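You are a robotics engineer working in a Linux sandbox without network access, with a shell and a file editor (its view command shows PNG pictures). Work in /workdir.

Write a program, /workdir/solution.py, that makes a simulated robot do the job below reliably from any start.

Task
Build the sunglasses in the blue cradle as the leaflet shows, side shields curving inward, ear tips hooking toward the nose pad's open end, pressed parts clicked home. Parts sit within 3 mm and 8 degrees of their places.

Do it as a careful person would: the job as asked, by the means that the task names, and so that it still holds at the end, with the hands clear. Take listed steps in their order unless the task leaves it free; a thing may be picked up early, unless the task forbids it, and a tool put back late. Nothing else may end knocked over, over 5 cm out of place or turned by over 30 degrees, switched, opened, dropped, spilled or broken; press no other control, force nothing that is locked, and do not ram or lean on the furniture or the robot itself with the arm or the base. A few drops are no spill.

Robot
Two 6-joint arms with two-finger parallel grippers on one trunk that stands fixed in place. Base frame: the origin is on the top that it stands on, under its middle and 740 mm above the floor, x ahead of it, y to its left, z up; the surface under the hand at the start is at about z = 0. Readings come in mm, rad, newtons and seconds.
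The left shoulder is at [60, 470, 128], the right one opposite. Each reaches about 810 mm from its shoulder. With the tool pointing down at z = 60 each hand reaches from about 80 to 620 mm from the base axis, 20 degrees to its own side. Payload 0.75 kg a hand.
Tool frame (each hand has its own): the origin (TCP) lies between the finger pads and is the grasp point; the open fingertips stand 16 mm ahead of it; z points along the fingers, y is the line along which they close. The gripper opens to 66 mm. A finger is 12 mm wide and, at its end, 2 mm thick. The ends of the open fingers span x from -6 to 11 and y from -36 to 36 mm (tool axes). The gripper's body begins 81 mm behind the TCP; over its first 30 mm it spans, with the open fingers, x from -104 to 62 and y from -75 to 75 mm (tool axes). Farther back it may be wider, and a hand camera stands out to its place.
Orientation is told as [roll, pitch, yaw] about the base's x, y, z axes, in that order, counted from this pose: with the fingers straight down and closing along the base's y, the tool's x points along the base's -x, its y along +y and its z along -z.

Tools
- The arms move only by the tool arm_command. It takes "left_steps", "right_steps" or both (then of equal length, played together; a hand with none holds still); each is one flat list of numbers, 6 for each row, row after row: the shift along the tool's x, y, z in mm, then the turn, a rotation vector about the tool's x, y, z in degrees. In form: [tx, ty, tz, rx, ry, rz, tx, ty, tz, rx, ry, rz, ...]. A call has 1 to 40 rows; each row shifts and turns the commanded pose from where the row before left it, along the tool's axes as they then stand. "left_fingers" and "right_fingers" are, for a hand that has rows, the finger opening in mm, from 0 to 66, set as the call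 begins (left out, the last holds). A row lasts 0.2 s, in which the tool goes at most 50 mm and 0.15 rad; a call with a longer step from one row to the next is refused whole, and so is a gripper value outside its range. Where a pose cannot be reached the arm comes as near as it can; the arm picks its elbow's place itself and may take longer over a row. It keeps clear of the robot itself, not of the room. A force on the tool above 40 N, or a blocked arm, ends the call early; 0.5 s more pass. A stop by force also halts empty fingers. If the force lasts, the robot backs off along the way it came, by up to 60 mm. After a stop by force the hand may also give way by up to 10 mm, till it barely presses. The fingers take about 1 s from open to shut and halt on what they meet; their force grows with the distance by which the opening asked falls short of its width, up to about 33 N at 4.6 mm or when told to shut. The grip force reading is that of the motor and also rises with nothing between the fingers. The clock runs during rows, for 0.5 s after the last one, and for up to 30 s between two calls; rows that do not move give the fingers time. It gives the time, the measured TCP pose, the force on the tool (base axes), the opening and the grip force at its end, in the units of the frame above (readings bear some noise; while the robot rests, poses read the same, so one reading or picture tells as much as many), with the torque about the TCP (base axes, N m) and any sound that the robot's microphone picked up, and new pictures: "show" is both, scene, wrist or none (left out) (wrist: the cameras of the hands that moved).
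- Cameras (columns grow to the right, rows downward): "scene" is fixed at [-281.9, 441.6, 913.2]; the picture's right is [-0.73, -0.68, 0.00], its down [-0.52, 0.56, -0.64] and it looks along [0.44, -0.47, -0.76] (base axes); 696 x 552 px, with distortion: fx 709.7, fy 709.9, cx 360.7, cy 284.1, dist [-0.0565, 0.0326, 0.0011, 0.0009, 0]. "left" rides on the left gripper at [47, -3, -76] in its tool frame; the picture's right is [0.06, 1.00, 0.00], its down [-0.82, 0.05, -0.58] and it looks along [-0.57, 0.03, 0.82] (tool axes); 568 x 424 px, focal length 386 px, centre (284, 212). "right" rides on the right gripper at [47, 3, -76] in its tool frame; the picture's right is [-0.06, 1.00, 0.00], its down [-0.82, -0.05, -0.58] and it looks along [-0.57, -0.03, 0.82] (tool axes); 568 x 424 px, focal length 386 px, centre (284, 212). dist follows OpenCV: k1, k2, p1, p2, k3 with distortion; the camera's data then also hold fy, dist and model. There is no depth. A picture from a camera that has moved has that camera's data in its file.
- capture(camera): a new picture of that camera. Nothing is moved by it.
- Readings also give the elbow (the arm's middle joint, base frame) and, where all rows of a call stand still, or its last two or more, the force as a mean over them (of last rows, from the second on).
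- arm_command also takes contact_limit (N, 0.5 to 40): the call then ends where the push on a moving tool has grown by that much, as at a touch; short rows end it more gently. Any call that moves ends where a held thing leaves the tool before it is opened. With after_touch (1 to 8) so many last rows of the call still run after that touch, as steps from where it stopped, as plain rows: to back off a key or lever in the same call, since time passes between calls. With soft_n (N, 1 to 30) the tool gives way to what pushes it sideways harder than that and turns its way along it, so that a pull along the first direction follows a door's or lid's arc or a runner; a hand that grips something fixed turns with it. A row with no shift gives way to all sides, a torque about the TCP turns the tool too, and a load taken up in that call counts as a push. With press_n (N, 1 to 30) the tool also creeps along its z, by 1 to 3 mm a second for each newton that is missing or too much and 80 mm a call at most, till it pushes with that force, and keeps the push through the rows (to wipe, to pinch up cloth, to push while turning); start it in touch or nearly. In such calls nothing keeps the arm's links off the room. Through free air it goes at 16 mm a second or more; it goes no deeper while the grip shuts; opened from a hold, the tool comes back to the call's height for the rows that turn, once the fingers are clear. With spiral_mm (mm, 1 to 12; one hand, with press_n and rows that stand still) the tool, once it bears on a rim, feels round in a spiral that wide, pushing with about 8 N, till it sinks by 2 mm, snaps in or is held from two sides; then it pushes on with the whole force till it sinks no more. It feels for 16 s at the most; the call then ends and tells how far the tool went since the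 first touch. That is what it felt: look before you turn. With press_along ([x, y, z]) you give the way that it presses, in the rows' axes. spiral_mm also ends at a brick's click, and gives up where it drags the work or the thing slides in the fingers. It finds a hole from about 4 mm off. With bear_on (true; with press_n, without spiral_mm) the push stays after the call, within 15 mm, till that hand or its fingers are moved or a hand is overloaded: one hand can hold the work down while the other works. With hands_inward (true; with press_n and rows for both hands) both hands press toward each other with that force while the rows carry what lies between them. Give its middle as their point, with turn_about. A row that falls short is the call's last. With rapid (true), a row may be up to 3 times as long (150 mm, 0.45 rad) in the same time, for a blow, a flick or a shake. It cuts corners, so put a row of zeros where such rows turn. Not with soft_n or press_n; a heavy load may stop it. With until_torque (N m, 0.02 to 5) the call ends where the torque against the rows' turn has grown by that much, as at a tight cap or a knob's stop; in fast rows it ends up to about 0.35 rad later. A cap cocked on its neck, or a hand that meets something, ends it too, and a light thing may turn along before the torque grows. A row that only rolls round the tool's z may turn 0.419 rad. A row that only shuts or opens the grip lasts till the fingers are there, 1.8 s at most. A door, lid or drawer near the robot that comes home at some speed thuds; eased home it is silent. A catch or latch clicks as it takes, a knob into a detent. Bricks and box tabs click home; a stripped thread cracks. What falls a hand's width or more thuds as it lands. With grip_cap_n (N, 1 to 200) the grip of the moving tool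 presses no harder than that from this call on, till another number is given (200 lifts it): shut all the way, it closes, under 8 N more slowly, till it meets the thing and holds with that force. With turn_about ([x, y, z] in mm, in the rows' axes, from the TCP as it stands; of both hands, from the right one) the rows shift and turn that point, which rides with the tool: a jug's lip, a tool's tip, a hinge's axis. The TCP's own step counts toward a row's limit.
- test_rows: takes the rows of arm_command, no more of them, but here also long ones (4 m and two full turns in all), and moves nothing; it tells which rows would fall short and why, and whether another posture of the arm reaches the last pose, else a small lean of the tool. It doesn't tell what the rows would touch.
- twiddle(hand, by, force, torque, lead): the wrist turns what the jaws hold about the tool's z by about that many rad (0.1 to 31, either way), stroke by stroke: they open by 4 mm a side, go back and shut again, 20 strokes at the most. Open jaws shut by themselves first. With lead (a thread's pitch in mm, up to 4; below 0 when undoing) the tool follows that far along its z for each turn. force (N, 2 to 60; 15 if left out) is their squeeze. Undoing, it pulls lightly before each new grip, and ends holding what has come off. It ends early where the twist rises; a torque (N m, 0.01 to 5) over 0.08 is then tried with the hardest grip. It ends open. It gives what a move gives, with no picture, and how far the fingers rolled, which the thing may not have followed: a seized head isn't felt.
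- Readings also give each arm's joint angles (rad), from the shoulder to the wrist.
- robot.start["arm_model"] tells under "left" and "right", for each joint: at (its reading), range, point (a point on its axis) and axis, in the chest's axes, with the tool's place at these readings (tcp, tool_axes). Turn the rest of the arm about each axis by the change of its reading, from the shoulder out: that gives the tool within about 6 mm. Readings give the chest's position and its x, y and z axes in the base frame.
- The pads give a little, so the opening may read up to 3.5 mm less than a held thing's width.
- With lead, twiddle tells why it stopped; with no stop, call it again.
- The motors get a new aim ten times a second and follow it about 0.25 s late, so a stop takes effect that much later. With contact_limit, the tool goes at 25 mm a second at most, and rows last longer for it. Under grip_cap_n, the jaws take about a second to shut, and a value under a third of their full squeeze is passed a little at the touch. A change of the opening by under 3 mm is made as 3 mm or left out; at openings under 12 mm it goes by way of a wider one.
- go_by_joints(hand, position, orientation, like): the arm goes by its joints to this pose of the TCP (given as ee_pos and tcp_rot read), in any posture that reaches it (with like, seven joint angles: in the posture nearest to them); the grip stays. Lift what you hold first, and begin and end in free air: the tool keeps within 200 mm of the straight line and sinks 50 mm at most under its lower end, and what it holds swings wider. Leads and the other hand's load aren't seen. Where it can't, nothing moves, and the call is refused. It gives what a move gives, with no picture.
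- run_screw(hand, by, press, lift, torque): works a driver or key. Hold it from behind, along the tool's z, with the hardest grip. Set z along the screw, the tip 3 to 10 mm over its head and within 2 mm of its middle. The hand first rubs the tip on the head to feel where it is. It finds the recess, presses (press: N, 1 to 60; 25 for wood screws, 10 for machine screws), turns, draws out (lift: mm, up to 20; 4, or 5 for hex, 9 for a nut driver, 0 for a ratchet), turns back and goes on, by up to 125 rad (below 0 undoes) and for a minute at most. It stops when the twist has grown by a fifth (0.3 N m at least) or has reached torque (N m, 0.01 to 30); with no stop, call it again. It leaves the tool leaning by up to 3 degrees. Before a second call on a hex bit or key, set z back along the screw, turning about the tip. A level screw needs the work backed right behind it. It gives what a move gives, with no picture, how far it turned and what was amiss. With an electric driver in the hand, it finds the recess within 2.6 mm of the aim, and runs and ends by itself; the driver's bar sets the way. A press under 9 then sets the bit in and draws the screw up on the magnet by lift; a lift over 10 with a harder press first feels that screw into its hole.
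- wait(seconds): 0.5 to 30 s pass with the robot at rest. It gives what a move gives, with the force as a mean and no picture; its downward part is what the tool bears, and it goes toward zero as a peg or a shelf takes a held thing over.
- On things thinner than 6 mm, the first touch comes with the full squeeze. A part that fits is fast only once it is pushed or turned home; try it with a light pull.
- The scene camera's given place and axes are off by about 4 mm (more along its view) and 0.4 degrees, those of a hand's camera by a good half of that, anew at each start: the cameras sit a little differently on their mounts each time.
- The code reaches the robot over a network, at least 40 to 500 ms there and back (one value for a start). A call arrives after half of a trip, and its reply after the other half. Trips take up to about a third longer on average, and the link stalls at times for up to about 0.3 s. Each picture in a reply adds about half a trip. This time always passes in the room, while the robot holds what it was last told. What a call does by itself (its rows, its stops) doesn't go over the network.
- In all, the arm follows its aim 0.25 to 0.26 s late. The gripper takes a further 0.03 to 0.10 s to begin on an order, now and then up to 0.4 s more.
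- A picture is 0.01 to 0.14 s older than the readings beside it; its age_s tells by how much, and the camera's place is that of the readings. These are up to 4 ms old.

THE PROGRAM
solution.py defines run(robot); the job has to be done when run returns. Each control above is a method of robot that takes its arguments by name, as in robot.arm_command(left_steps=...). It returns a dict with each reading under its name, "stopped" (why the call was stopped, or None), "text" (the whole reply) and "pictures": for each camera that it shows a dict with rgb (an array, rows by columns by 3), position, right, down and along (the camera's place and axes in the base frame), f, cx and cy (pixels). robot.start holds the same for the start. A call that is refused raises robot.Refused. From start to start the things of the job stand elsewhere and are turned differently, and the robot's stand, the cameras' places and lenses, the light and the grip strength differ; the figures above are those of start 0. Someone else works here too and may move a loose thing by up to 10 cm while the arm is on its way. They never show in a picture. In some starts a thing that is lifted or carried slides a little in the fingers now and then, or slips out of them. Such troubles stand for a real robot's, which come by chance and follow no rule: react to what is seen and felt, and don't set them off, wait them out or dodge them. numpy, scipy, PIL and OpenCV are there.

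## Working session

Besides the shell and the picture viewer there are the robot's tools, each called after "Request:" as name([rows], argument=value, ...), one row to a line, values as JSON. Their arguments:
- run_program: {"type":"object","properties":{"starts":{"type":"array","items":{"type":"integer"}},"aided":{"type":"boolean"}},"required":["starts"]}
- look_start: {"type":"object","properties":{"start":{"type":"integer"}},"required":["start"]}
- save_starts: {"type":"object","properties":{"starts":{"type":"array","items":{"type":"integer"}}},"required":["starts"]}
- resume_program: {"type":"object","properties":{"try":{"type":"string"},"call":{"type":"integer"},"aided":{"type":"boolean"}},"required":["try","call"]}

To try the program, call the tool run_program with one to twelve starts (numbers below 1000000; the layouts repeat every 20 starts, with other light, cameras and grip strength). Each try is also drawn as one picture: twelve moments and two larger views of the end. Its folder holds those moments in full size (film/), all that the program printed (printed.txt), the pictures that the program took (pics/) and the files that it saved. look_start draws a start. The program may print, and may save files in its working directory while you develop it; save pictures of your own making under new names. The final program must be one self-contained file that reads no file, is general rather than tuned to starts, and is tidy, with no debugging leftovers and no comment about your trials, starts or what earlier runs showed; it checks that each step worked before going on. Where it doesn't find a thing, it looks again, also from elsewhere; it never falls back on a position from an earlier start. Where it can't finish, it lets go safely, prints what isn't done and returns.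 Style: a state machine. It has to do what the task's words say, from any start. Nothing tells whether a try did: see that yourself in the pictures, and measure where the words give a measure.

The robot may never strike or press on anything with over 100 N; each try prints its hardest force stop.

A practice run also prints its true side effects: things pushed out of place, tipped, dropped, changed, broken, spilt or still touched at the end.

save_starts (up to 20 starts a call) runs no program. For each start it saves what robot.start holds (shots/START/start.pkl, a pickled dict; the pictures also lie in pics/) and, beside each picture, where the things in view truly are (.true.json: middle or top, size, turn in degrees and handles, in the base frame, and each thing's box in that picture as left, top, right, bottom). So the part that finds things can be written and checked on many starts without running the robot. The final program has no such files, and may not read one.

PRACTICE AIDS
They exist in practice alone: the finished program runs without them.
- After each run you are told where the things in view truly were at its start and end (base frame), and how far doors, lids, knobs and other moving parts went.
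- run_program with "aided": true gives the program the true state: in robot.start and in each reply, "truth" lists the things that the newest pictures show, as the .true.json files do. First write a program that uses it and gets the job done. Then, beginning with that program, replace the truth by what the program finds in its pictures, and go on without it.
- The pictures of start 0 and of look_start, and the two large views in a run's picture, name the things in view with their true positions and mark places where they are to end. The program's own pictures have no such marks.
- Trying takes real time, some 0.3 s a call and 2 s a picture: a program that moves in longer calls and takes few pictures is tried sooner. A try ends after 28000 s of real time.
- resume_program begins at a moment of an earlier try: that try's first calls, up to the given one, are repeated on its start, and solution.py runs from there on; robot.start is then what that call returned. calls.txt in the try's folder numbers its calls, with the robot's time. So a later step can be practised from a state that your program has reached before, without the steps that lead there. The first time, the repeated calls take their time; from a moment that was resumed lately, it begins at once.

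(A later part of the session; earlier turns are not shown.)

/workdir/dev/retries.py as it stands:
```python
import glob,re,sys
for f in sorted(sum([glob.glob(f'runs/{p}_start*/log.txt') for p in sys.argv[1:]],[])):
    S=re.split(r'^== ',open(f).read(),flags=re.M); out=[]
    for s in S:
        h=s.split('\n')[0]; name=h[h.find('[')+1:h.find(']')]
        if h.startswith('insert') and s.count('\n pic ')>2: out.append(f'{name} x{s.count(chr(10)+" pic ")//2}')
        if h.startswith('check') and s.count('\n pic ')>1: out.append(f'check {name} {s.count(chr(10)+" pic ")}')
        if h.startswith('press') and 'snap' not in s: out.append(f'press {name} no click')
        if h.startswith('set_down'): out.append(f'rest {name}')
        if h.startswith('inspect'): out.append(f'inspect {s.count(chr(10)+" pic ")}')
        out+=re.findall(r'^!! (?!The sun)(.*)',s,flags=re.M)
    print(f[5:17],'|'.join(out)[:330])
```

View /workdir/runs/048_start223/film.png

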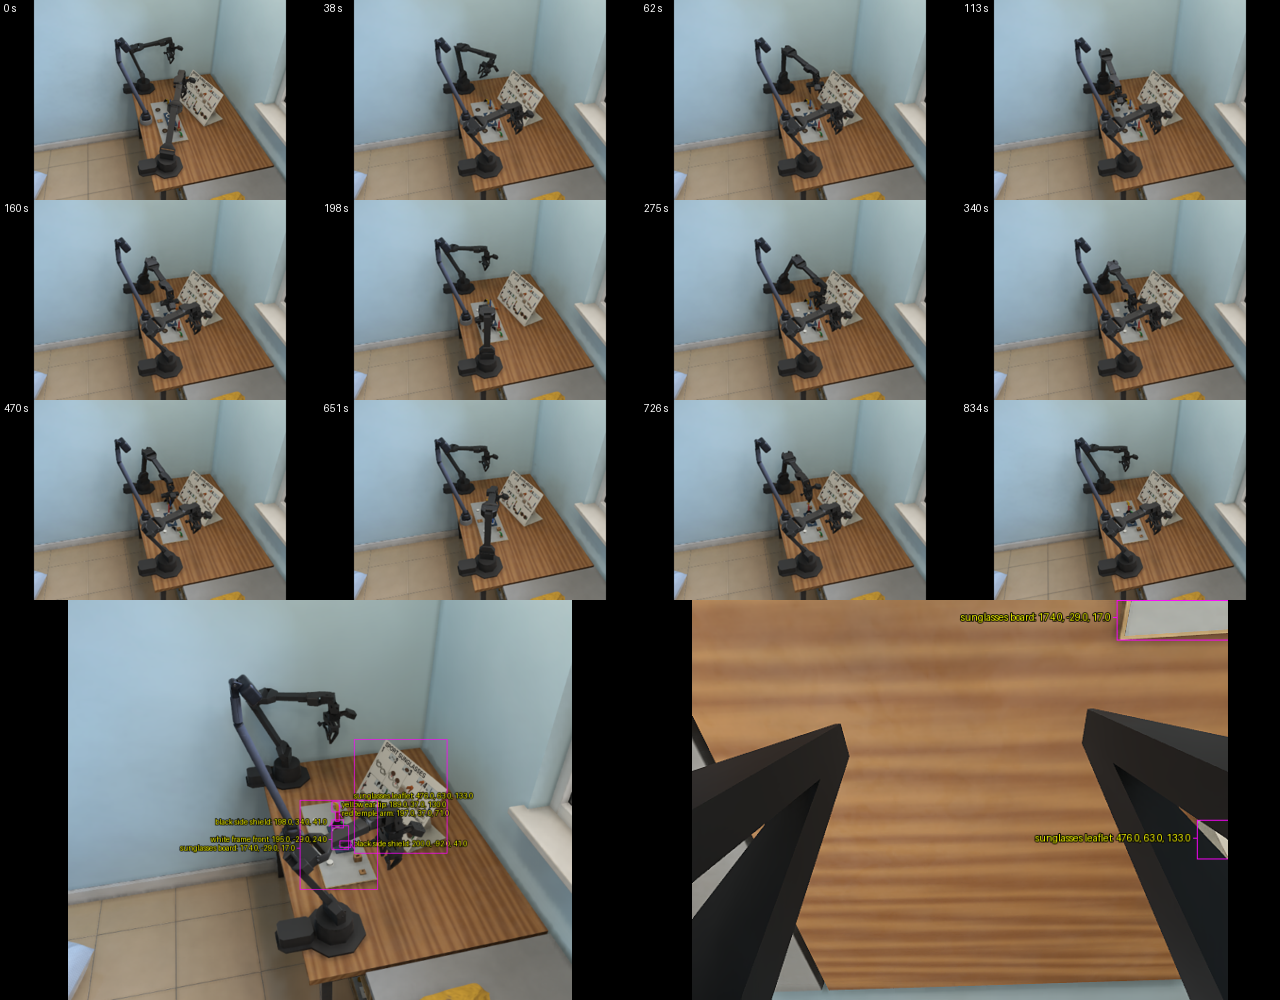

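```bash
cd /workdir; python3 dev/retries.py 048; ls runs/048_start223 | head -20; grep -n "left the tool" -B25 -A25 runs/048_start226/log.txt | cut -c1-200
```

```text
048_start223 inspect 1
048_start225 rest nose pad|inspect 2
048_start226 rest left shield|rest right shield|right shield: a move ended early: stopped in row 23 (right hand): the held thing left the tool; the commanded pose is now the measured one|rest right shield|rest right shield|rest right shield|inspect 2
048_start227 inspect 1
048_start229 rest left shield|inspect 2
048_start231 rest nose pad|inspect 1
048_start232 inspect 2
048_start233 left shield: it is not where it was|inspect 2
048_start234 inspect 2
048_start236 rest left shield|inspect 1
048_start238 nose pad: it is not where it was|check red temple 2|green ear tip x3|inspect 1
048_start239 rest nose pad|left shield: it is not where it was|rest left shield|right shield x2|check right shield 2|inspect 1
calls.txt
film
film.png
log.txt
map10.png
o001_board.jpg
o002_board.jpg
o003_board.jpg
o004_board.jpg
o005_board.jpg
o006_board.jpg
o007_board.jpg
o008_board.jpg
o009_board.jpg
o010_board.jpg
o011_rec.jpg
o012_rec.jpg
o013_rec.jpg
o014_rec.jpg
o015_rec.jpg
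422- pic 78 R True [(0, 0.98, 360)] board [196.45 18.62] -0.6 frame [0.08 -0.24 -0.93]
423- sightings black [array([167., -151., 20.]), array([-66., -43., 9.])]
424- recognise black [9] 2 lead 1.32 (array([167.88, -151.55, 17.93]), 'tilt 90 yaw -1')
425-== choose [right shield] t=825 call=536 cpu=65 wall=22:06:53
426- travel right to [260. -400. 230.] err [0.9 0.3 2.9]
427- plan right pinch [1. 0. 0.] 49 tilt 20>46 cost 9.1 REST
428-== pick [right shield] t=834 call=537 cpu=69 wall=22:07:08
429- grip 65 -> 65.8
430- travel right to [168. -145. 77.] err [1.1 2.1 4.6]
431- lower left 0.8 err [-0.49 0.29] rot [0.46 -0.29 0.13] n 0 F [1.3 0.8 5.9] gap 65.8
432- pic 79 R True [(0, 0.85, 538)] board [196.44 18.83] -0.6 frame [0.12 -0.13 -0.92]
433- track black moved [0.06 -0.26 -0.21] [-0.45 -0.07 0.14] at [-24.44 -160.01 13.95] out 1.00/1.00 filled 1.00
434- lower left 2.5 err [-0.45 0.16] rot [-0.07 -0.23 0.65] n 2 F [0.7 2.2 6.3] gap 65.8
435- pic 80 R True [(0, 0.91, 509)] board [196.48 18.83] -0.6 frame [0.15 -0.08 -0.92]
436- track black moved [0.18 0.19 -0.35] [0.1 0.01 0.08] at [-24.32 -159.98 13.82] out 1.00/1.00 filled 1.00
437- lower left -1.8 err [1.37 1.2 ] rot [0.52 -0.04 -0.39] n 5 F [-1.3 -2. 3.9] gap 65.8
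438- grip 0 -> 47.5
439-== lift [right shield] t=859 call=550 cpu=70 wall=22:07:34
440- pic 81 R True [(0, 0.94, 400)] board [196.4 18.82] -0.6 frame [0.19 -0.07 -0.91]
441- track black moved [-0.68 1.29 0.36] [0.55 4.89 -0.15] at [-25.39 -158.75 14.36] out 0.91/0.95 filled 1.00
442- rise 40 n 5 worst [1.24 1.84] gap 47.5
443- pic 82 R True [(0, 0.9, 447)] board [196.35 18.85] -0.6 frame [0.29 0.09 -0.78]
444- track black moved [-0.01 0.12 -0.12] [-0.22 0.28 0.19] at [-25.16 -157.82 50.76] out 0.94/0.96 filled 1.00
445-== carry [right shield] t=868 call=557 cpu=71 wall=22:07:50
446- plan right pinch [1. 0. 0.] 49 tilt 19>47 cost 7.2 REST
447: reply ['stopped in row 23 (right hand): the held thing left the tool; the commanded pose is now the measured one']
448- joints [1.71 0.1 2.14 -0.94 1.02 -1.08] gap 0.0 F [0.2 -1.6 -0.8]
449:!! right shield: a move ended early: stopped in row 23 (right hand): the held thing left the tool; the commanded pose is now the measured one
450-== recover [right shield] t=875 call=558 cpu=72 wall=22:08:00
451- pic 83 R True [(0, 0.84, 199)] board [196.49 18.86] -0.6 frame [0.24 0.16 -0.78]
452- track black NONE moved [0. 0. 0.] [0. 0. 0.] at [-24.46 -133.06 75.43] out 0.05/0.10 filled 0.00
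453- track black NONE moved [0. 0. 0.] [0. 0. 0.] at [-24.46 -133.06 75.43] out 0.05/0.10 filled 0.00
454- track black NONE moved [0. 0. 0.] [0. 0. 0.] at [-24.46 -133.06 75.43] out 0.05/0.10 filled 0.00
455-== choose [right shield] t=876 call=559 cpu=73 wall=22:08:03
456-== survey [right shield] t=876 call=559 cpu=73 wall=22:08:03
457- anchor lag [-0.88 0.04 -7.68 0.6 -1.4 0.38]
458- anchored True [-1.2 0.14 -7.18 -0.21 -1.23 -0.12]
459- travel right to [260. -400. 230.] err [1.8 0.2 3.8]
460- grip 66 -> 65.6
461- travel right to [200. -130. 260.] err [0.3 0.1 7.6]
462- pic 84 R True [(0, 0.92, 390)] board [196.43 18.64] -0.6 frame [0.24 0.1 -0.82]
463- travel right to [152. -251. 260.] err [-0.5 -1. 4. ]
464- pic 85 R True [(0, 0.99, 137)] board [196.41 18.7 ] -0.5 frame [0.24 0.1 -0.82]
465- travel right to [192. -40. 251.] err [0.3 1. 9.6]
466- pic 86 R True [(0, 0.94, 391)] board [196.45 18.57] -0.6 frame [0.18 0.11 -0.78]
467- travel right to [108. -41. 155.] err [-0.4 0.3 11.2]
468- pic 87 R True [(0, 0.94, 470)] board [196.66 18.6 ] -0.6 frame [0.16 0.1 -0.78]
469- travel right to [310. -452. 234.] err [0.9 -0.2 3.3]
470- pic 88 R False [(0, 0.0, 0)] board [196.66 18.6 ] -0.6 frame [0.16 0.1 -0.78]
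471- travel right to [260. -400. 230.] err [0.2 0.8 2.1]
472- grip 66 -> 66.0
473- travel left to [165. 90. 260.] err [0.4 -0.6 8.7]
474- pic 89 L True [(0, 0.92, 480)] board [196.44 18.68] -0.5 frame [0.1 0.06 -0.73]
```

```bash
cd /workdir; ls runs/048_start223/pics | tail -3; tail -22 runs/048_start223/log.txt | cut -c1-170; echo; grep -n "plan \|recognise\|^== \(review\|set_down\)\|!!" runs/048_start226/log.txt | sed -n 8,60p | cut -c1-170
```

```text
706_right.png
710_right.json
710_right.png
 rise 70 n 7 worst [0.88 1.19] gap 33.1
== check [green ear tip] t=820 call=637 cpu=58 wall=22:08:52
 pic 85 R True [(0, 0.99, 311)] board [198.55 -29.46] -0.0 frame [0.16 0.58 0.19]
 track green moved [-0.78 -0.23 -0.64] [0.56 -0.27 -1.64] at [3.33 -66.23 105.9 ] out 1.00/1.00 filled 1.00
== choose [green ear tip] t=821 call=638 cpu=58 wall=22:08:54
== inspect [green ear tip] t=821 call=638 cpu=58 wall=22:08:54
 grip 66 -> 66.1
 travel right to [140. -42. 187.] err [-1. 2. 8.1]
 pic 86 R True [(0, 0.82, 439)] board [197.97 -29.23] 0.0 frame [0.06 0.44 0.53]
 track brown moved [-0.75 -0.53 -0.75] [0.64 -0.86 -0. ] at [-0.72 33.49 20.25] out 1.00/1.00 filled 0.98
 track brown moved [-0.14 -0.34 -0.87] [0.61 1.23 0. ] at [-0.18 -34.31 20.13] out 1.00/1.00 filled 0.99
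 track orange moved [-0.67 -0.41 1.39] [0.76 2.61 0.45] at [6.57 -0.26 25. ] out 0.87/0.93 filled 0.99
 track red moved [-0.15 -0.62 -0.65] [-1.23 0.83 2.3 ] at [2.86 65.28 19.35] out 0.99/1.00 filled 0.99
 track blue moved [-0.38 0.32 0.53] [1.02 1.46 -2.82] at [2.22 -65.36 20.55] out 0.92/0.92 filled 0.99
 track black moved [-0.3 0.27 -0.29] [0.16 -0.1 0.06] at [3.72 66.31 29.72] out 0.94/0.95 filled 1.00
 track black moved [0.42 -0.63 -0.91] [0.3 -0.36 -0.23] at [4.47 -66.58 29.08] out 0.94/0.95 filled 1.00
 track yellow moved [-0.93 -0.33 -0.5 ] [0.34 0.75 0.79] at [2.75 65.93 105.9 ] out 0.98/0.98 filled 1.00
 track green moved [-0.81 -0.57 -0.82] [0.35 -0.51 -1.56] at [3.4 -66.65 105.76] out 0.97/0.97 filled 1.00
== finish [green ear tip] t=826 call=641 cpu=62 wall=22:09:05
 travel right to [260. -400. 230.] err [0.5 -0. 2.6]
!! The sunglasses are built.
end t 833.9 calls 642 pics 86 cpu 62

265: plan left pinch [1. 0. 0.] 11.8 tilt 0>0 cost 3.5 
310: plan left pinch [1. 0. 0.] 49 tilt 40>38 cost 9.4 REST
331:== set_down [left shield] t=636 call=405 cpu=49 wall=22:02:40
338:== review [left shield] t=657 call=425 cpu=50 wall=22:03:13
345: recognise black [9] 2 lead 0.72 (array([180. , 188.52, 20. ]), 'tilt 0 yaw 90')
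348: plan left pinch [0. 1. 0.] 11.1 tilt 0>0 cost 5.8 
367: plan left pinch [0. 1. 0.] 11.1 tilt 0>0 cost 5.6 
390: plan right pinch [1. 0. 0.] 49 tilt 0>0 cost 20.5 REST
410:== set_down [right shield] t=797 call=517 cpu=62 wall=22:06:17
417:== review [right shield] t=814 call=532 cpu=62 wall=22:06:38
424: recognise black [9] 2 lead 1.32 (array([167.88, -151.55, 17.93]), 'tilt 90 yaw -1')
427: plan right pinch [1. 0. 0.] 49 tilt 20>46 cost 9.1 REST
446: plan right pinch [1. 0. 0.] 49 tilt 19>47 cost 7.2 REST
449:!! right shield: a move ended early: stopped in row 23 (right hand): the held thing left the tool; the commanded pose is now the measured one
493: recognise black [9] 2 lead 0.65 (array([218.19, -156.67, 20. ]), 'tilt 180 yaw -103')
496: plan right pinch [0. 1. 0.] 11.1 tilt 0>0 cost 36.4 REST
517: plan right pinch [0. 1. 0.] 11.1 tilt 0>1 cost 35.7 REST
519:== set_down [right shield] t=1012 call=617 cpu=91 wall=22:10:48
526:== review [right shield] t=1035 call=636 cpu=92 wall=22:11:18
533: recognise black [9] 2 lead 0.76 (array([167.73, -141.16, 20. ]), 'tilt 180 yaw -128')
536: plan right pinch [1. 0. 0.] 49 tilt 30>48 cost 24.4 REST
555: plan right pinch [1. 0. 0.] 49 tilt 31>49 cost 22.1 REST
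557:== set_down [right shield] t=1110 call=667 cpu=104 wall=22:12:51
564:== review [right shield] t=1128 call=682 cpu=104 wall=22:13:19
571: recognise black [9] 2 lead 1.34 (array([105.84, -190.28, 17.93]), 'tilt 90 yaw 93')
574: plan right pinch [1. 0. 0.] 49 tilt 40>38 cost 9.1 REST
595: plan right pinch [1. 0. 0.] 49 tilt 40>37 cost 8.5 REST
597:== set_down [right shield] t=1190 call=710 cpu=115 wall=22:14:46
604:== review [right shield] t=1220 call=737 cpu=116 wall=22:15:31
612: recognise black [9] 2 lead 0.95 (array([111.88, 87.71, 20. ]), 'tilt 0 yaw -166')
615: plan left pinch [0. 1. 0.] 11.1 tilt 10>10 cost 6.7 
634: plan left pinch [0. 1. 0.] 11.1 tilt 10>9 cost 6.0 
657: plan left pinch [0. 1. 0.] 9 tilt 10>10 cost 4.3 
702: plan right pinch [0. 1. 0.] 9 tilt 10>10 cost 4.6 
762:!! The sunglasses are built.
```

View /workdir/runs/048_start223/pics/710_right.png

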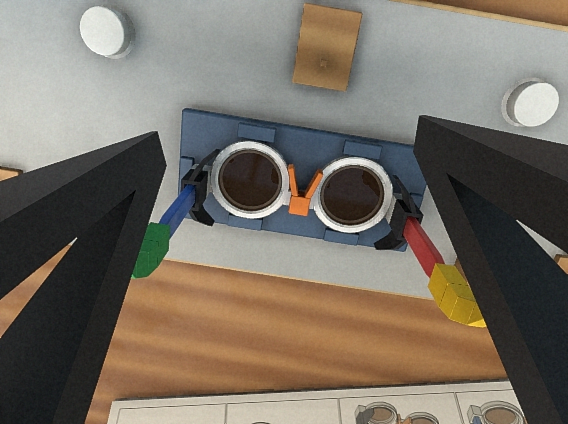

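```bash
cd /workdir; cat src/b_vision.py
```

```text
# ---------------------------------------------------------------- pictures and edges

def cast(scene, rays):
    """What each camera ray meets first in a list of (shape, pose in the camera):
    its depth, the index in the list, the material and the surface normal."""
    depth, normal = np.full(len(rays), 1e4), np.zeros((len(rays), 3))
    body, material = np.full(len(rays), -1), np.full(len(rays), -1)
    directions = rays / np.linalg.norm(rays, axis=1, keepdims=True)
    for index, (shape, placed) in enumerate(scene):
        origin, local = inverse(placed)[:3, 3], rays @ placed[:3, :3]
        centres = apply(placed, shape.centres)
        near = (directions @ centres.T) ** 2 >= (centres ** 2).sum(1) - shape.radii ** 2
        for solid in np.nonzero(near.any(0))[0]:
            chosen, planes = np.nonzero(near[:, solid])[0], shape.planes[solid]
            slope = local[chosen] @ planes[:, :3].T
            slope[np.abs(slope) < 1e-12] = 1e-12
            reach = -(planes[:, :3] @ origin + planes[:, 3]) / slope
            entries = np.where(slope < 0, reach, -1e9)
            enter, leave = entries.max(1), np.where(slope > 0, reach, 1e9).min(1)
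            hit = (enter <= leave) & (enter > 0) & (enter < depth[chosen])
            met = chosen[hit]
            depth[met], body[met], material[met] = enter[hit], index, shape.materials[solid]
            normal[met] = planes[entries[hit].argmax(1), :3] @ placed[:3, :3].T
    return depth, body, material, normal


@dataclass
class Edges:
    """Visible edge samples of a shape: points in its frame, their normals in the picture,
    and the materials to either side."""
    points: np.ndarray
    normals: np.ndarray
    materials: np.ndarray

    def where(self, chosen):
        return Edges(self.points[chosen], self.normals[chosen], self.materials[chosen])

    @property
    def outline(self):
        return self.materials[:, 0] != self.materials[:, 1]


class Picture:
    """A hand camera's picture, with the readings of that hand."""

    def __init__(self, data, side, reading, gap):
        self.rgb = np.asarray(data['rgb'])[..., :3]
        self.smooth = cv2.GaussianBlur(np.sqrt(self.rgb.astype(np.float32)), (0, 0), 0.7)
        self.height, self.width = self.rgb.shape[:2]
        self.focal, self.centre = data['f'], np.array([data['cx'], data['cy']]) - 0.5
        self.side, self.reading, self.gap = side, reading, gap
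        self.camera, self.shows_board = None, False         # the camera's pose on the board

    def project(self, points):
        return points[:, :2] / np.maximum(points[:, 2:], 1) * self.focal + self.centre

    def rays(self, pixels):
        return np.c_[(np.asarray(pixels) - self.centre) / self.focal, np.ones(len(pixels))]

    def contains(self, pixels, border=4):
        return ((pixels > border) & (pixels < (self.width - 1 - border, self.height - 1 - border))).all(1)

    def edges(self, scene, index):
        shape, placed = scene[index]
        points = apply(placed, shape.points)
        pixels = self.project(points)
        along = self.project(points + 0.1 * shape.tangents @ placed[:3, :3].T) - pixels
        length = np.linalg.norm(along, axis=1)
        seen = (points[:, 2] > 15) & self.contains(pixels) & (length * points[:, 2] > 0.025 * self.focal)
        own, depth, pixels = shape.points[seen], points[seen, 2], pixels[seen]
        normals = along[seen] @ [[0, 1], [-1, 0]] / length[seen, None]
        probes = np.vstack([pixels + offset * normals for offset in (-0.3, 0.3, -2, 2)])
        met, body, material, facing = (a.reshape(4, len(own), *a.shape[1:]) for a in cast(scene, self.rays(probes)))
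        visible = ((np.abs(met[:2] - depth) < 1.2) & (body[:2] == index)).any(0) & (met[:2].min(0) > depth - 1.2)
        marked = (material[0] != material[1]) | ((facing[0] * facing[1]).sum(1) < 0.8) | (np.abs(met[0] - met[1]) > 3)
        clean = (material[:2] == material[2:]).all(0)
        return Edges(own, normals, material[:2].T).where(visible & marked & clean)

    def contrasts(self, edges):
        """The direction in colour of the step across each edge; zero where that is not known."""
        step = np.sqrt(PALETTE[edges.materials[:, 1]]) - np.sqrt(PALETTE[edges.materials[:, 0]])
        length = np.linalg.norm(step, axis=1, keepdims=True)
        known = (length > 1.5) & (edges.materials >= 0).all(1, keepdims=True)
        return known * step / np.maximum(length, 1e-6)

    def match(self, edges, placed, radius):
        """How far along its normal the picture shows each edge, and how clearly (0 to 1)."""
        count = len(edges.points)
        if not count:
            return np.zeros(0), np.zeros(0)
        pixels, normals = self.project(apply(placed, edges.points)), edges.normals
        steps = np.arange(-radius - 1, radius + 1.01, 0.5)
        profile = 0
        for aside in (-1, 0, 1):
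            grid = (pixels + aside * normals @ [[0, 1], [-1, 0]])[:, None] + steps[:, None] * normals[:, None]
            profile = profile + cv2.remap(self.smooth, grid.astype(np.float32), None, cv2.INTER_LINEAR,
                                          borderMode=cv2.BORDER_REPLICATE) / 3
        slope, steps = profile[:, 2:] - profile[:, :-2], steps[1:-1]
        strength, contrast = np.linalg.norm(slope, axis=2), self.contrasts(edges)
        agrees = ((slope * contrast[:, None]).sum(2) > 0.3 * strength) | ~contrast.any(1)[:, None]
        peak = np.pad((strength[:, 1:-1] >= strength[:, :-2]) & (strength[:, 1:-1] > strength[:, 2:]), ((0, 0), (1, 1)))
        merit = peak * agrees * np.sqrt(strength) * np.exp(-0.5 * (steps / (0.8 * radius)) ** 2)
        rows, best = np.arange(count), np.clip(merit.argmax(1), 1, len(steps) - 2)
        before, top, after = (strength[rows, best + k] for k in (-1, 0, 1))
        fine = np.clip(0.5 * (before - after) / np.minimum(before - 2 * top + after, -1e-6), -0.5, 0.5)
        return steps[best] + 0.5 * fine, (merit[rows, best] > 0) * np.clip((top - 0.08) / 0.6, 0, 1)

    def equations(self, edges, placed, radius, samples=50):
        """Normal equations for the twist, in the shape's own frame, that lays its edges on the picture's.
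        Neighbouring samples err alike, so all together count as no more than so many samples."""
        if radius > 3:
            edges = edges.where(edges.outline)
        offsets, clarity = self.match(edges, placed, radius)
        points = apply(placed, edges.points)
        gradient = np.c_[edges.normals, -(edges.normals * points[:, :2]).sum(1) / points[:, 2]]
        gradient = (gradient * self.focal / points[:, 2:]) @ placed[:3, :3]
        jacobian = np.c_[gradient, np.cross(edges.points, gradient)]
        weight = clarity ** 2 / (1 + (3 * offsets / radius) ** 2) * np.where(edges.outline, 1, 0.4)
        weight *= min(1, samples / max(weight.sum(), 1)) / (0.25 * radius) ** 2
        return jacobian.T @ (weight[:, None] * jacobian), jacobian.T @ (weight * offsets)

    def agreement(self, edges, placed, within=1.0):
        """For each edge sample, whether the picture shows it in its place."""
        offsets, clarity = self.match(edges, placed, 2)
        return (np.abs(offsets) < within) & (clarity > 0.1)

    def best_offset(self, edges, placed, reach, turns=(0,), scales=(1,)):
        """Searches the picture for an outline; gives the pixels where its samples fit best."""
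        contrast = self.contrasts(edges).astype(np.float32)
        pixels = self.project(apply(placed, edges.points))
        slack, half = 20, int(reach) // 2
        border = 2 * (half + slack) + 2
        blurred = cv2.GaussianBlur(self.smooth, (0, 0), 2.0)
        dx, dy = (np.pad(cv2.Sobel(blurred, cv2.CV_32F, *order) / 8, ((border, border), (border, border), (0, 0)))
                  [::2, ::2] for order in ((1, 0), (0, 1)))
        useful = np.nonzero(contrast.any(1))[0]
        useful = useful[np.unique(np.round(pixels[useful] / 5), axis=0, return_index=True)[1]]
        if len(useful) < 6:
            return pixels
        maps = []
        for k in useful:
            u, v = np.round((pixels[k] + border) / 2).astype(int)
            window = np.s_[v - half - slack:v + half + slack + 1, u - half - slack:u + half + slack + 1]
            maps.append(np.clip((dx[window] * edges.normals[k, 0] + dy[window] * edges.normals[k, 1]) @ contrast[k],
                                -0.15, 0.35))
        middle, best = pixels[useful].mean(0), (-np.inf, pixels)
        for rotation, scale in itertools.product(turns, scales):
            moved = (pixels - middle) @ turn(rotation * Z)[:2, :2].T * scale + middle
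            starts = np.clip(np.round((moved - pixels)[useful] / 2).astype(int), -slack, slack) + slack
            total = sum(m[v:v + 2 * half + 1, u:u + 2 * half + 1] for m, (u, v) in zip(maps, starts))
            if total.max() > best[0]:
                row, column = np.unravel_index(total.argmax(), total.shape)
                best = total.max(), moved + 2 * (np.array([column, row]) - half)
        return best[1]

    def point_equations(self, own, placed, pixels, spread):
        """Normal equations for the twist that brings a shape's points to the given pixels."""
        points = apply(placed, own)
        matrix, vector = np.zeros((6, 6)), np.zeros(6)
        for axis in (0, 1):
            gradient = np.c_[np.tile(np.eye(2)[axis], (len(own), 1)), -points[:, axis] / points[:, 2]]
            gradient = (gradient * self.focal / points[:, 2:]) @ placed[:3, :3]
            jacobian = np.c_[gradient, np.cross(own, gradient)]
            matrix += jacobian.T @ jacobian
            vector += jacobian.T @ (pixels - self.project(points))[:, axis]
        return matrix / (len(own) * spread ** 2), vector / (len(own) * spread ** 2)

    def silhouette(self, scene, scale=1.0, corner=(0, 0), extent=None):
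        """The pixels that a scene covers, in a window of the picture drawn at a scale."""
        width, height = extent or (self.width, self.height)
        mask = np.zeros((height, width), np.uint8)
        for shape, placed in scene:
            for corners in shape.corners:
                points = apply(placed, corners)
                front, behind = points[points[:, 2] >= 5], points[points[:, 2] < 5]
                if len(front):
                    cuts = [a + (b - a) * (a[2] - 5) / (a[2] - b[2]) for a in front for b in behind]
                    pixels = (self.project(np.vstack([front, *cuts])) - corner + 0.5) * scale - 0.5
                    hull = cv2.convexHull(np.round(pixels * 8).astype(np.int32))
                    cv2.fillConvexPoly(mask, hull, 1, shift=3)
        return mask > 0


def seen_from(camera, scene):
    view = inverse(camera)
    return [(shape, view @ placed) for shape, placed in scene]


# ---------------------------------------------------------------- calibration

class Calibration:
    """A Kalman filter over what the readings do not tell: for each arm the zeros of its joints,
    the seat of its camera and the play that is left, and the places of board and frame."""
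    JOINTS, SEAT, PLAY = ({1: slice(k, k + 6), -1: slice(k + 18, k + 24)} for k in (0, 6, 12))
    BOARD, FRAME = slice(36, 42), slice(42, 48)
    PLAY_SPREAD = np.array([0.4, 0.4, 0.4, 0.004, 0.004, 0.003])
    BOARD_SPREAD = np.array([50, 50, 0.2, 1e-4, 1e-4, 0.2])

    def __init__(self):
        arm = np.r_[0.025, 0.02, 0.02, 0.05, 0.04, 0.04, 1.5, 1.5, 2.2, [0.005] * 3, self.PLAY_SPREAD]
        spread = np.r_[arm, arm, self.BOARD_SPREAD, 0.3, 0.3, 0.05, 1e-4, 1e-4, 0.005]
        self.state, self.covariance = np.zeros(48), np.diag(spread ** 2)
        self.origin = np.eye(4)
        self.posture = {}

    def tool(self, side, reading, state=None):
        """Where the tool truly is at a reading."""
        state = self.state if state is None else state
        return forward(side, backward(side, reading) + state[self.JOINTS[side]]) @ from_twist(state[self.PLAY[side]])

    def joints(self, side, tool):
        """The joint readings at which the tool truly has this pose."""
        return backward(side, tool @ inverse(from_twist(self.state[self.PLAY[side]]))) - self.state[self.JOINTS[side]]

    def mount(self, side, state=None):
        return MOUNTS[side] @ from_twist((self.state if state is None else state)[self.SEAT[side]])

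    def board(self, state=None):
        return self.origin @ from_twist((self.state if state is None else state)[self.BOARD])

    def frame(self, state=None):
        return self.board(state) @ from_twist((self.state if state is None else state)[self.FRAME])

    def loosen(self, block, spread):
        self.covariance[block, block] += np.diag(np.square(spread))

    def after_contact(self, slide=1.0):
        """A push may have shifted the board on the table and the frame in its cradle."""
        self.loosen(self.BOARD, [slide, slide, 0, 0, 0, slide / 200])
        self.loosen(self.FRAME, [0.3, 0.3, 0, 0, 0, 0.004])

    def moved(self, side, reading):
        """The play found in one posture says less about another, the more the two differ."""
        joints, block = backward(side, reading), self.PLAY[side]
        kept = 0.9 * np.exp(-size(joints - self.posture.get(side, joints)) / 0.5)
        self.posture[side] = joints
        self.state[block] *= kept
        self.covariance[block] *= kept
        self.covariance[:, block] *= kept
        self.loosen(block, self.PLAY_SPREAD * np.sqrt(1 - kept ** 2))

    def in_camera(self, picture, state):
        """The poses of board, frame and tool in a picture's camera."""
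        hand = inverse(self.mount(picture.side, state))
        view = hand @ inverse(self.tool(picture.side, picture.reading, state))
        return dict(board=view @ self.board(state), frame=view @ self.frame(state), hand=hand)

    def jacobians(self, picture, state):
        at = self.in_camera(picture, state)
        result = {name: np.zeros((6, 48)) for name in at}
        for k in np.r_[self.JOINTS[picture.side], self.SEAT[picture.side], self.PLAY[picture.side], 36:48]:
            nudged = self.in_camera(picture, state + 1e-4 * np.eye(48)[k])
            for name in at:
                result[name][:, k] = to_twist(inverse(at[name]) @ nudged[name]) / 1e-4
        return result

    def solve(self, state, jacobians, equations):
        """One Gauss-Newton step from state, for equations given as (carrier, matrix, vector)."""
        information = np.linalg.inv(self.covariance)
        vector = information @ (self.state - state)
        for name, matrix, part in equations:
            information = information + jacobians[name].T @ matrix @ jacobians[name]
            vector = vector + jacobians[name].T @ part
        covariance = np.linalg.inv(information)
        return state + covariance @ vector, (covariance + covariance.T) / 2

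    def see_fingers(self, picture):
        """Finds the camera's seat from the outline of the open fingers."""
        state = self.state
        jacobians = self.jacobians(picture, state)
        for radius in (0, 6, 4, 3, 2, 2):
            hand = self.in_camera(picture, state)['hand']
            scene = fingers_at(hand, picture.gap)
            found = [picture.edges(scene, k) for k in (0, 1)]
            edges = Edges(np.vstack([e.points + [0, s * picture.gap / 2, 0] for e, s in zip(found, (-1, 1))]),
                          np.vstack([e.normals for e in found]), np.vstack([e.materials for e in found]))
            edges = edges.where(edges.outline)
            edges.materials[edges.materials < 0] = MATERIALS.index('mat')
            if radius:
                equations = picture.equations(edges, hand, radius, 20)
            else:
                pixels = picture.best_offset(edges, hand, 24, scales=(0.96, 0.98, 1, 1.02, 1.04))
                equations = picture.point_equations(edges.points, hand, pixels, 1.0)
            state, covariance = self.solve(state, jacobians, [('hand', *equations)])
        fits = picture.agreement(edges, self.in_camera(picture, state)['hand']).mean() > 0.7
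        if fits:
            self.state, self.covariance = state, covariance
        return fits

    def fit_board(self, picture, standing, held, search):
        """Fits the edges of board and frame, first searching so many pixels around. Gives the share
        of their outline that then agrees, its number of samples, the state and the covariance."""
        state, names = self.state, ('board', 'frame')
        for radius in ((0, 8, 6, 4, 3, 2, 2) if search else (5, 3, 2, 2)):
            at = self.in_camera(picture, state)
            if radius not in (2, 4, 6):
                scene = [(BOARD, at['board']), (FRAME, at['frame']), *fingers_at(at['hand'], picture.gap),
                         *seen_from(inverse(at['board']), standing), *seen_from(inverse(at['hand']), held)]
                edges = {name: picture.edges(scene, k) for k, name in enumerate(names)}
                jacobians = self.jacobians(picture, state)
                if sum(e.outline.sum() for e in edges.values()) < 20:
                    return 0.0, 0, self.state, self.covariance
            if radius:
                equations = [(name, *picture.equations(edges[name], at[name], radius)) for name in names]
            else:
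                both = Edges(*(np.vstack([getattr(e, field) for e in edges.values()])
                               for field in ('points', 'normals', 'materials')))
                pixels = picture.best_offset(both, at['board'], search, np.arange(-4, 5, 2) * DEG * search / 50,
                                             1 + np.array([-0.04, 0, 0.04]) * search / 50)
                equations = [('board', *picture.point_equations(both.points, at['board'], pixels, 1.0))]
            state, covariance = self.solve(state, jacobians, equations)
        at = self.in_camera(picture, state)
        agreed = np.hstack([picture.agreement(e.where(e.outline), at[name]) for name, e in edges.items()])
        return agreed.mean(), len(agreed), state, covariance

    def see_board(self, picture, standing, held):
        """Takes a picture into the filter, given what stands around (poses on the board) and what the
        hand holds (poses in the tool). Searches wider, and lets the board have slid, only where it must."""
        self.moved(picture.side, picture.reading)
        before, best = self.covariance, (0.55, None)
        for search, slide, doubt in ((0, 0, 0), (24, 0, 0.05), (50, 6, 0.12)):
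            self.covariance = before.copy()
            self.loosen(self.BOARD, [slide, slide, 0, 0, 0, slide / 200])
            share, count, *estimate = self.fit_board(picture, standing, held, search)
            if share - doubt > best[0]:
                best = share - doubt, estimate
            if not count or best[0] > 0.75:
                break
        self.state, self.covariance = best[1] or (self.state, before)
        picture.shows_board = best[1] is not None
        picture.camera = inverse(self.in_camera(picture, self.state)['board'])

    def place_board(self, placed):
        """Forgets where the board was and starts from a guess."""
        self.origin, self.state[self.BOARD] = placed, 0
        self.covariance[self.BOARD], self.covariance[:, self.BOARD] = 0, 0
        self.loosen(self.BOARD, self.BOARD_SPREAD)
```

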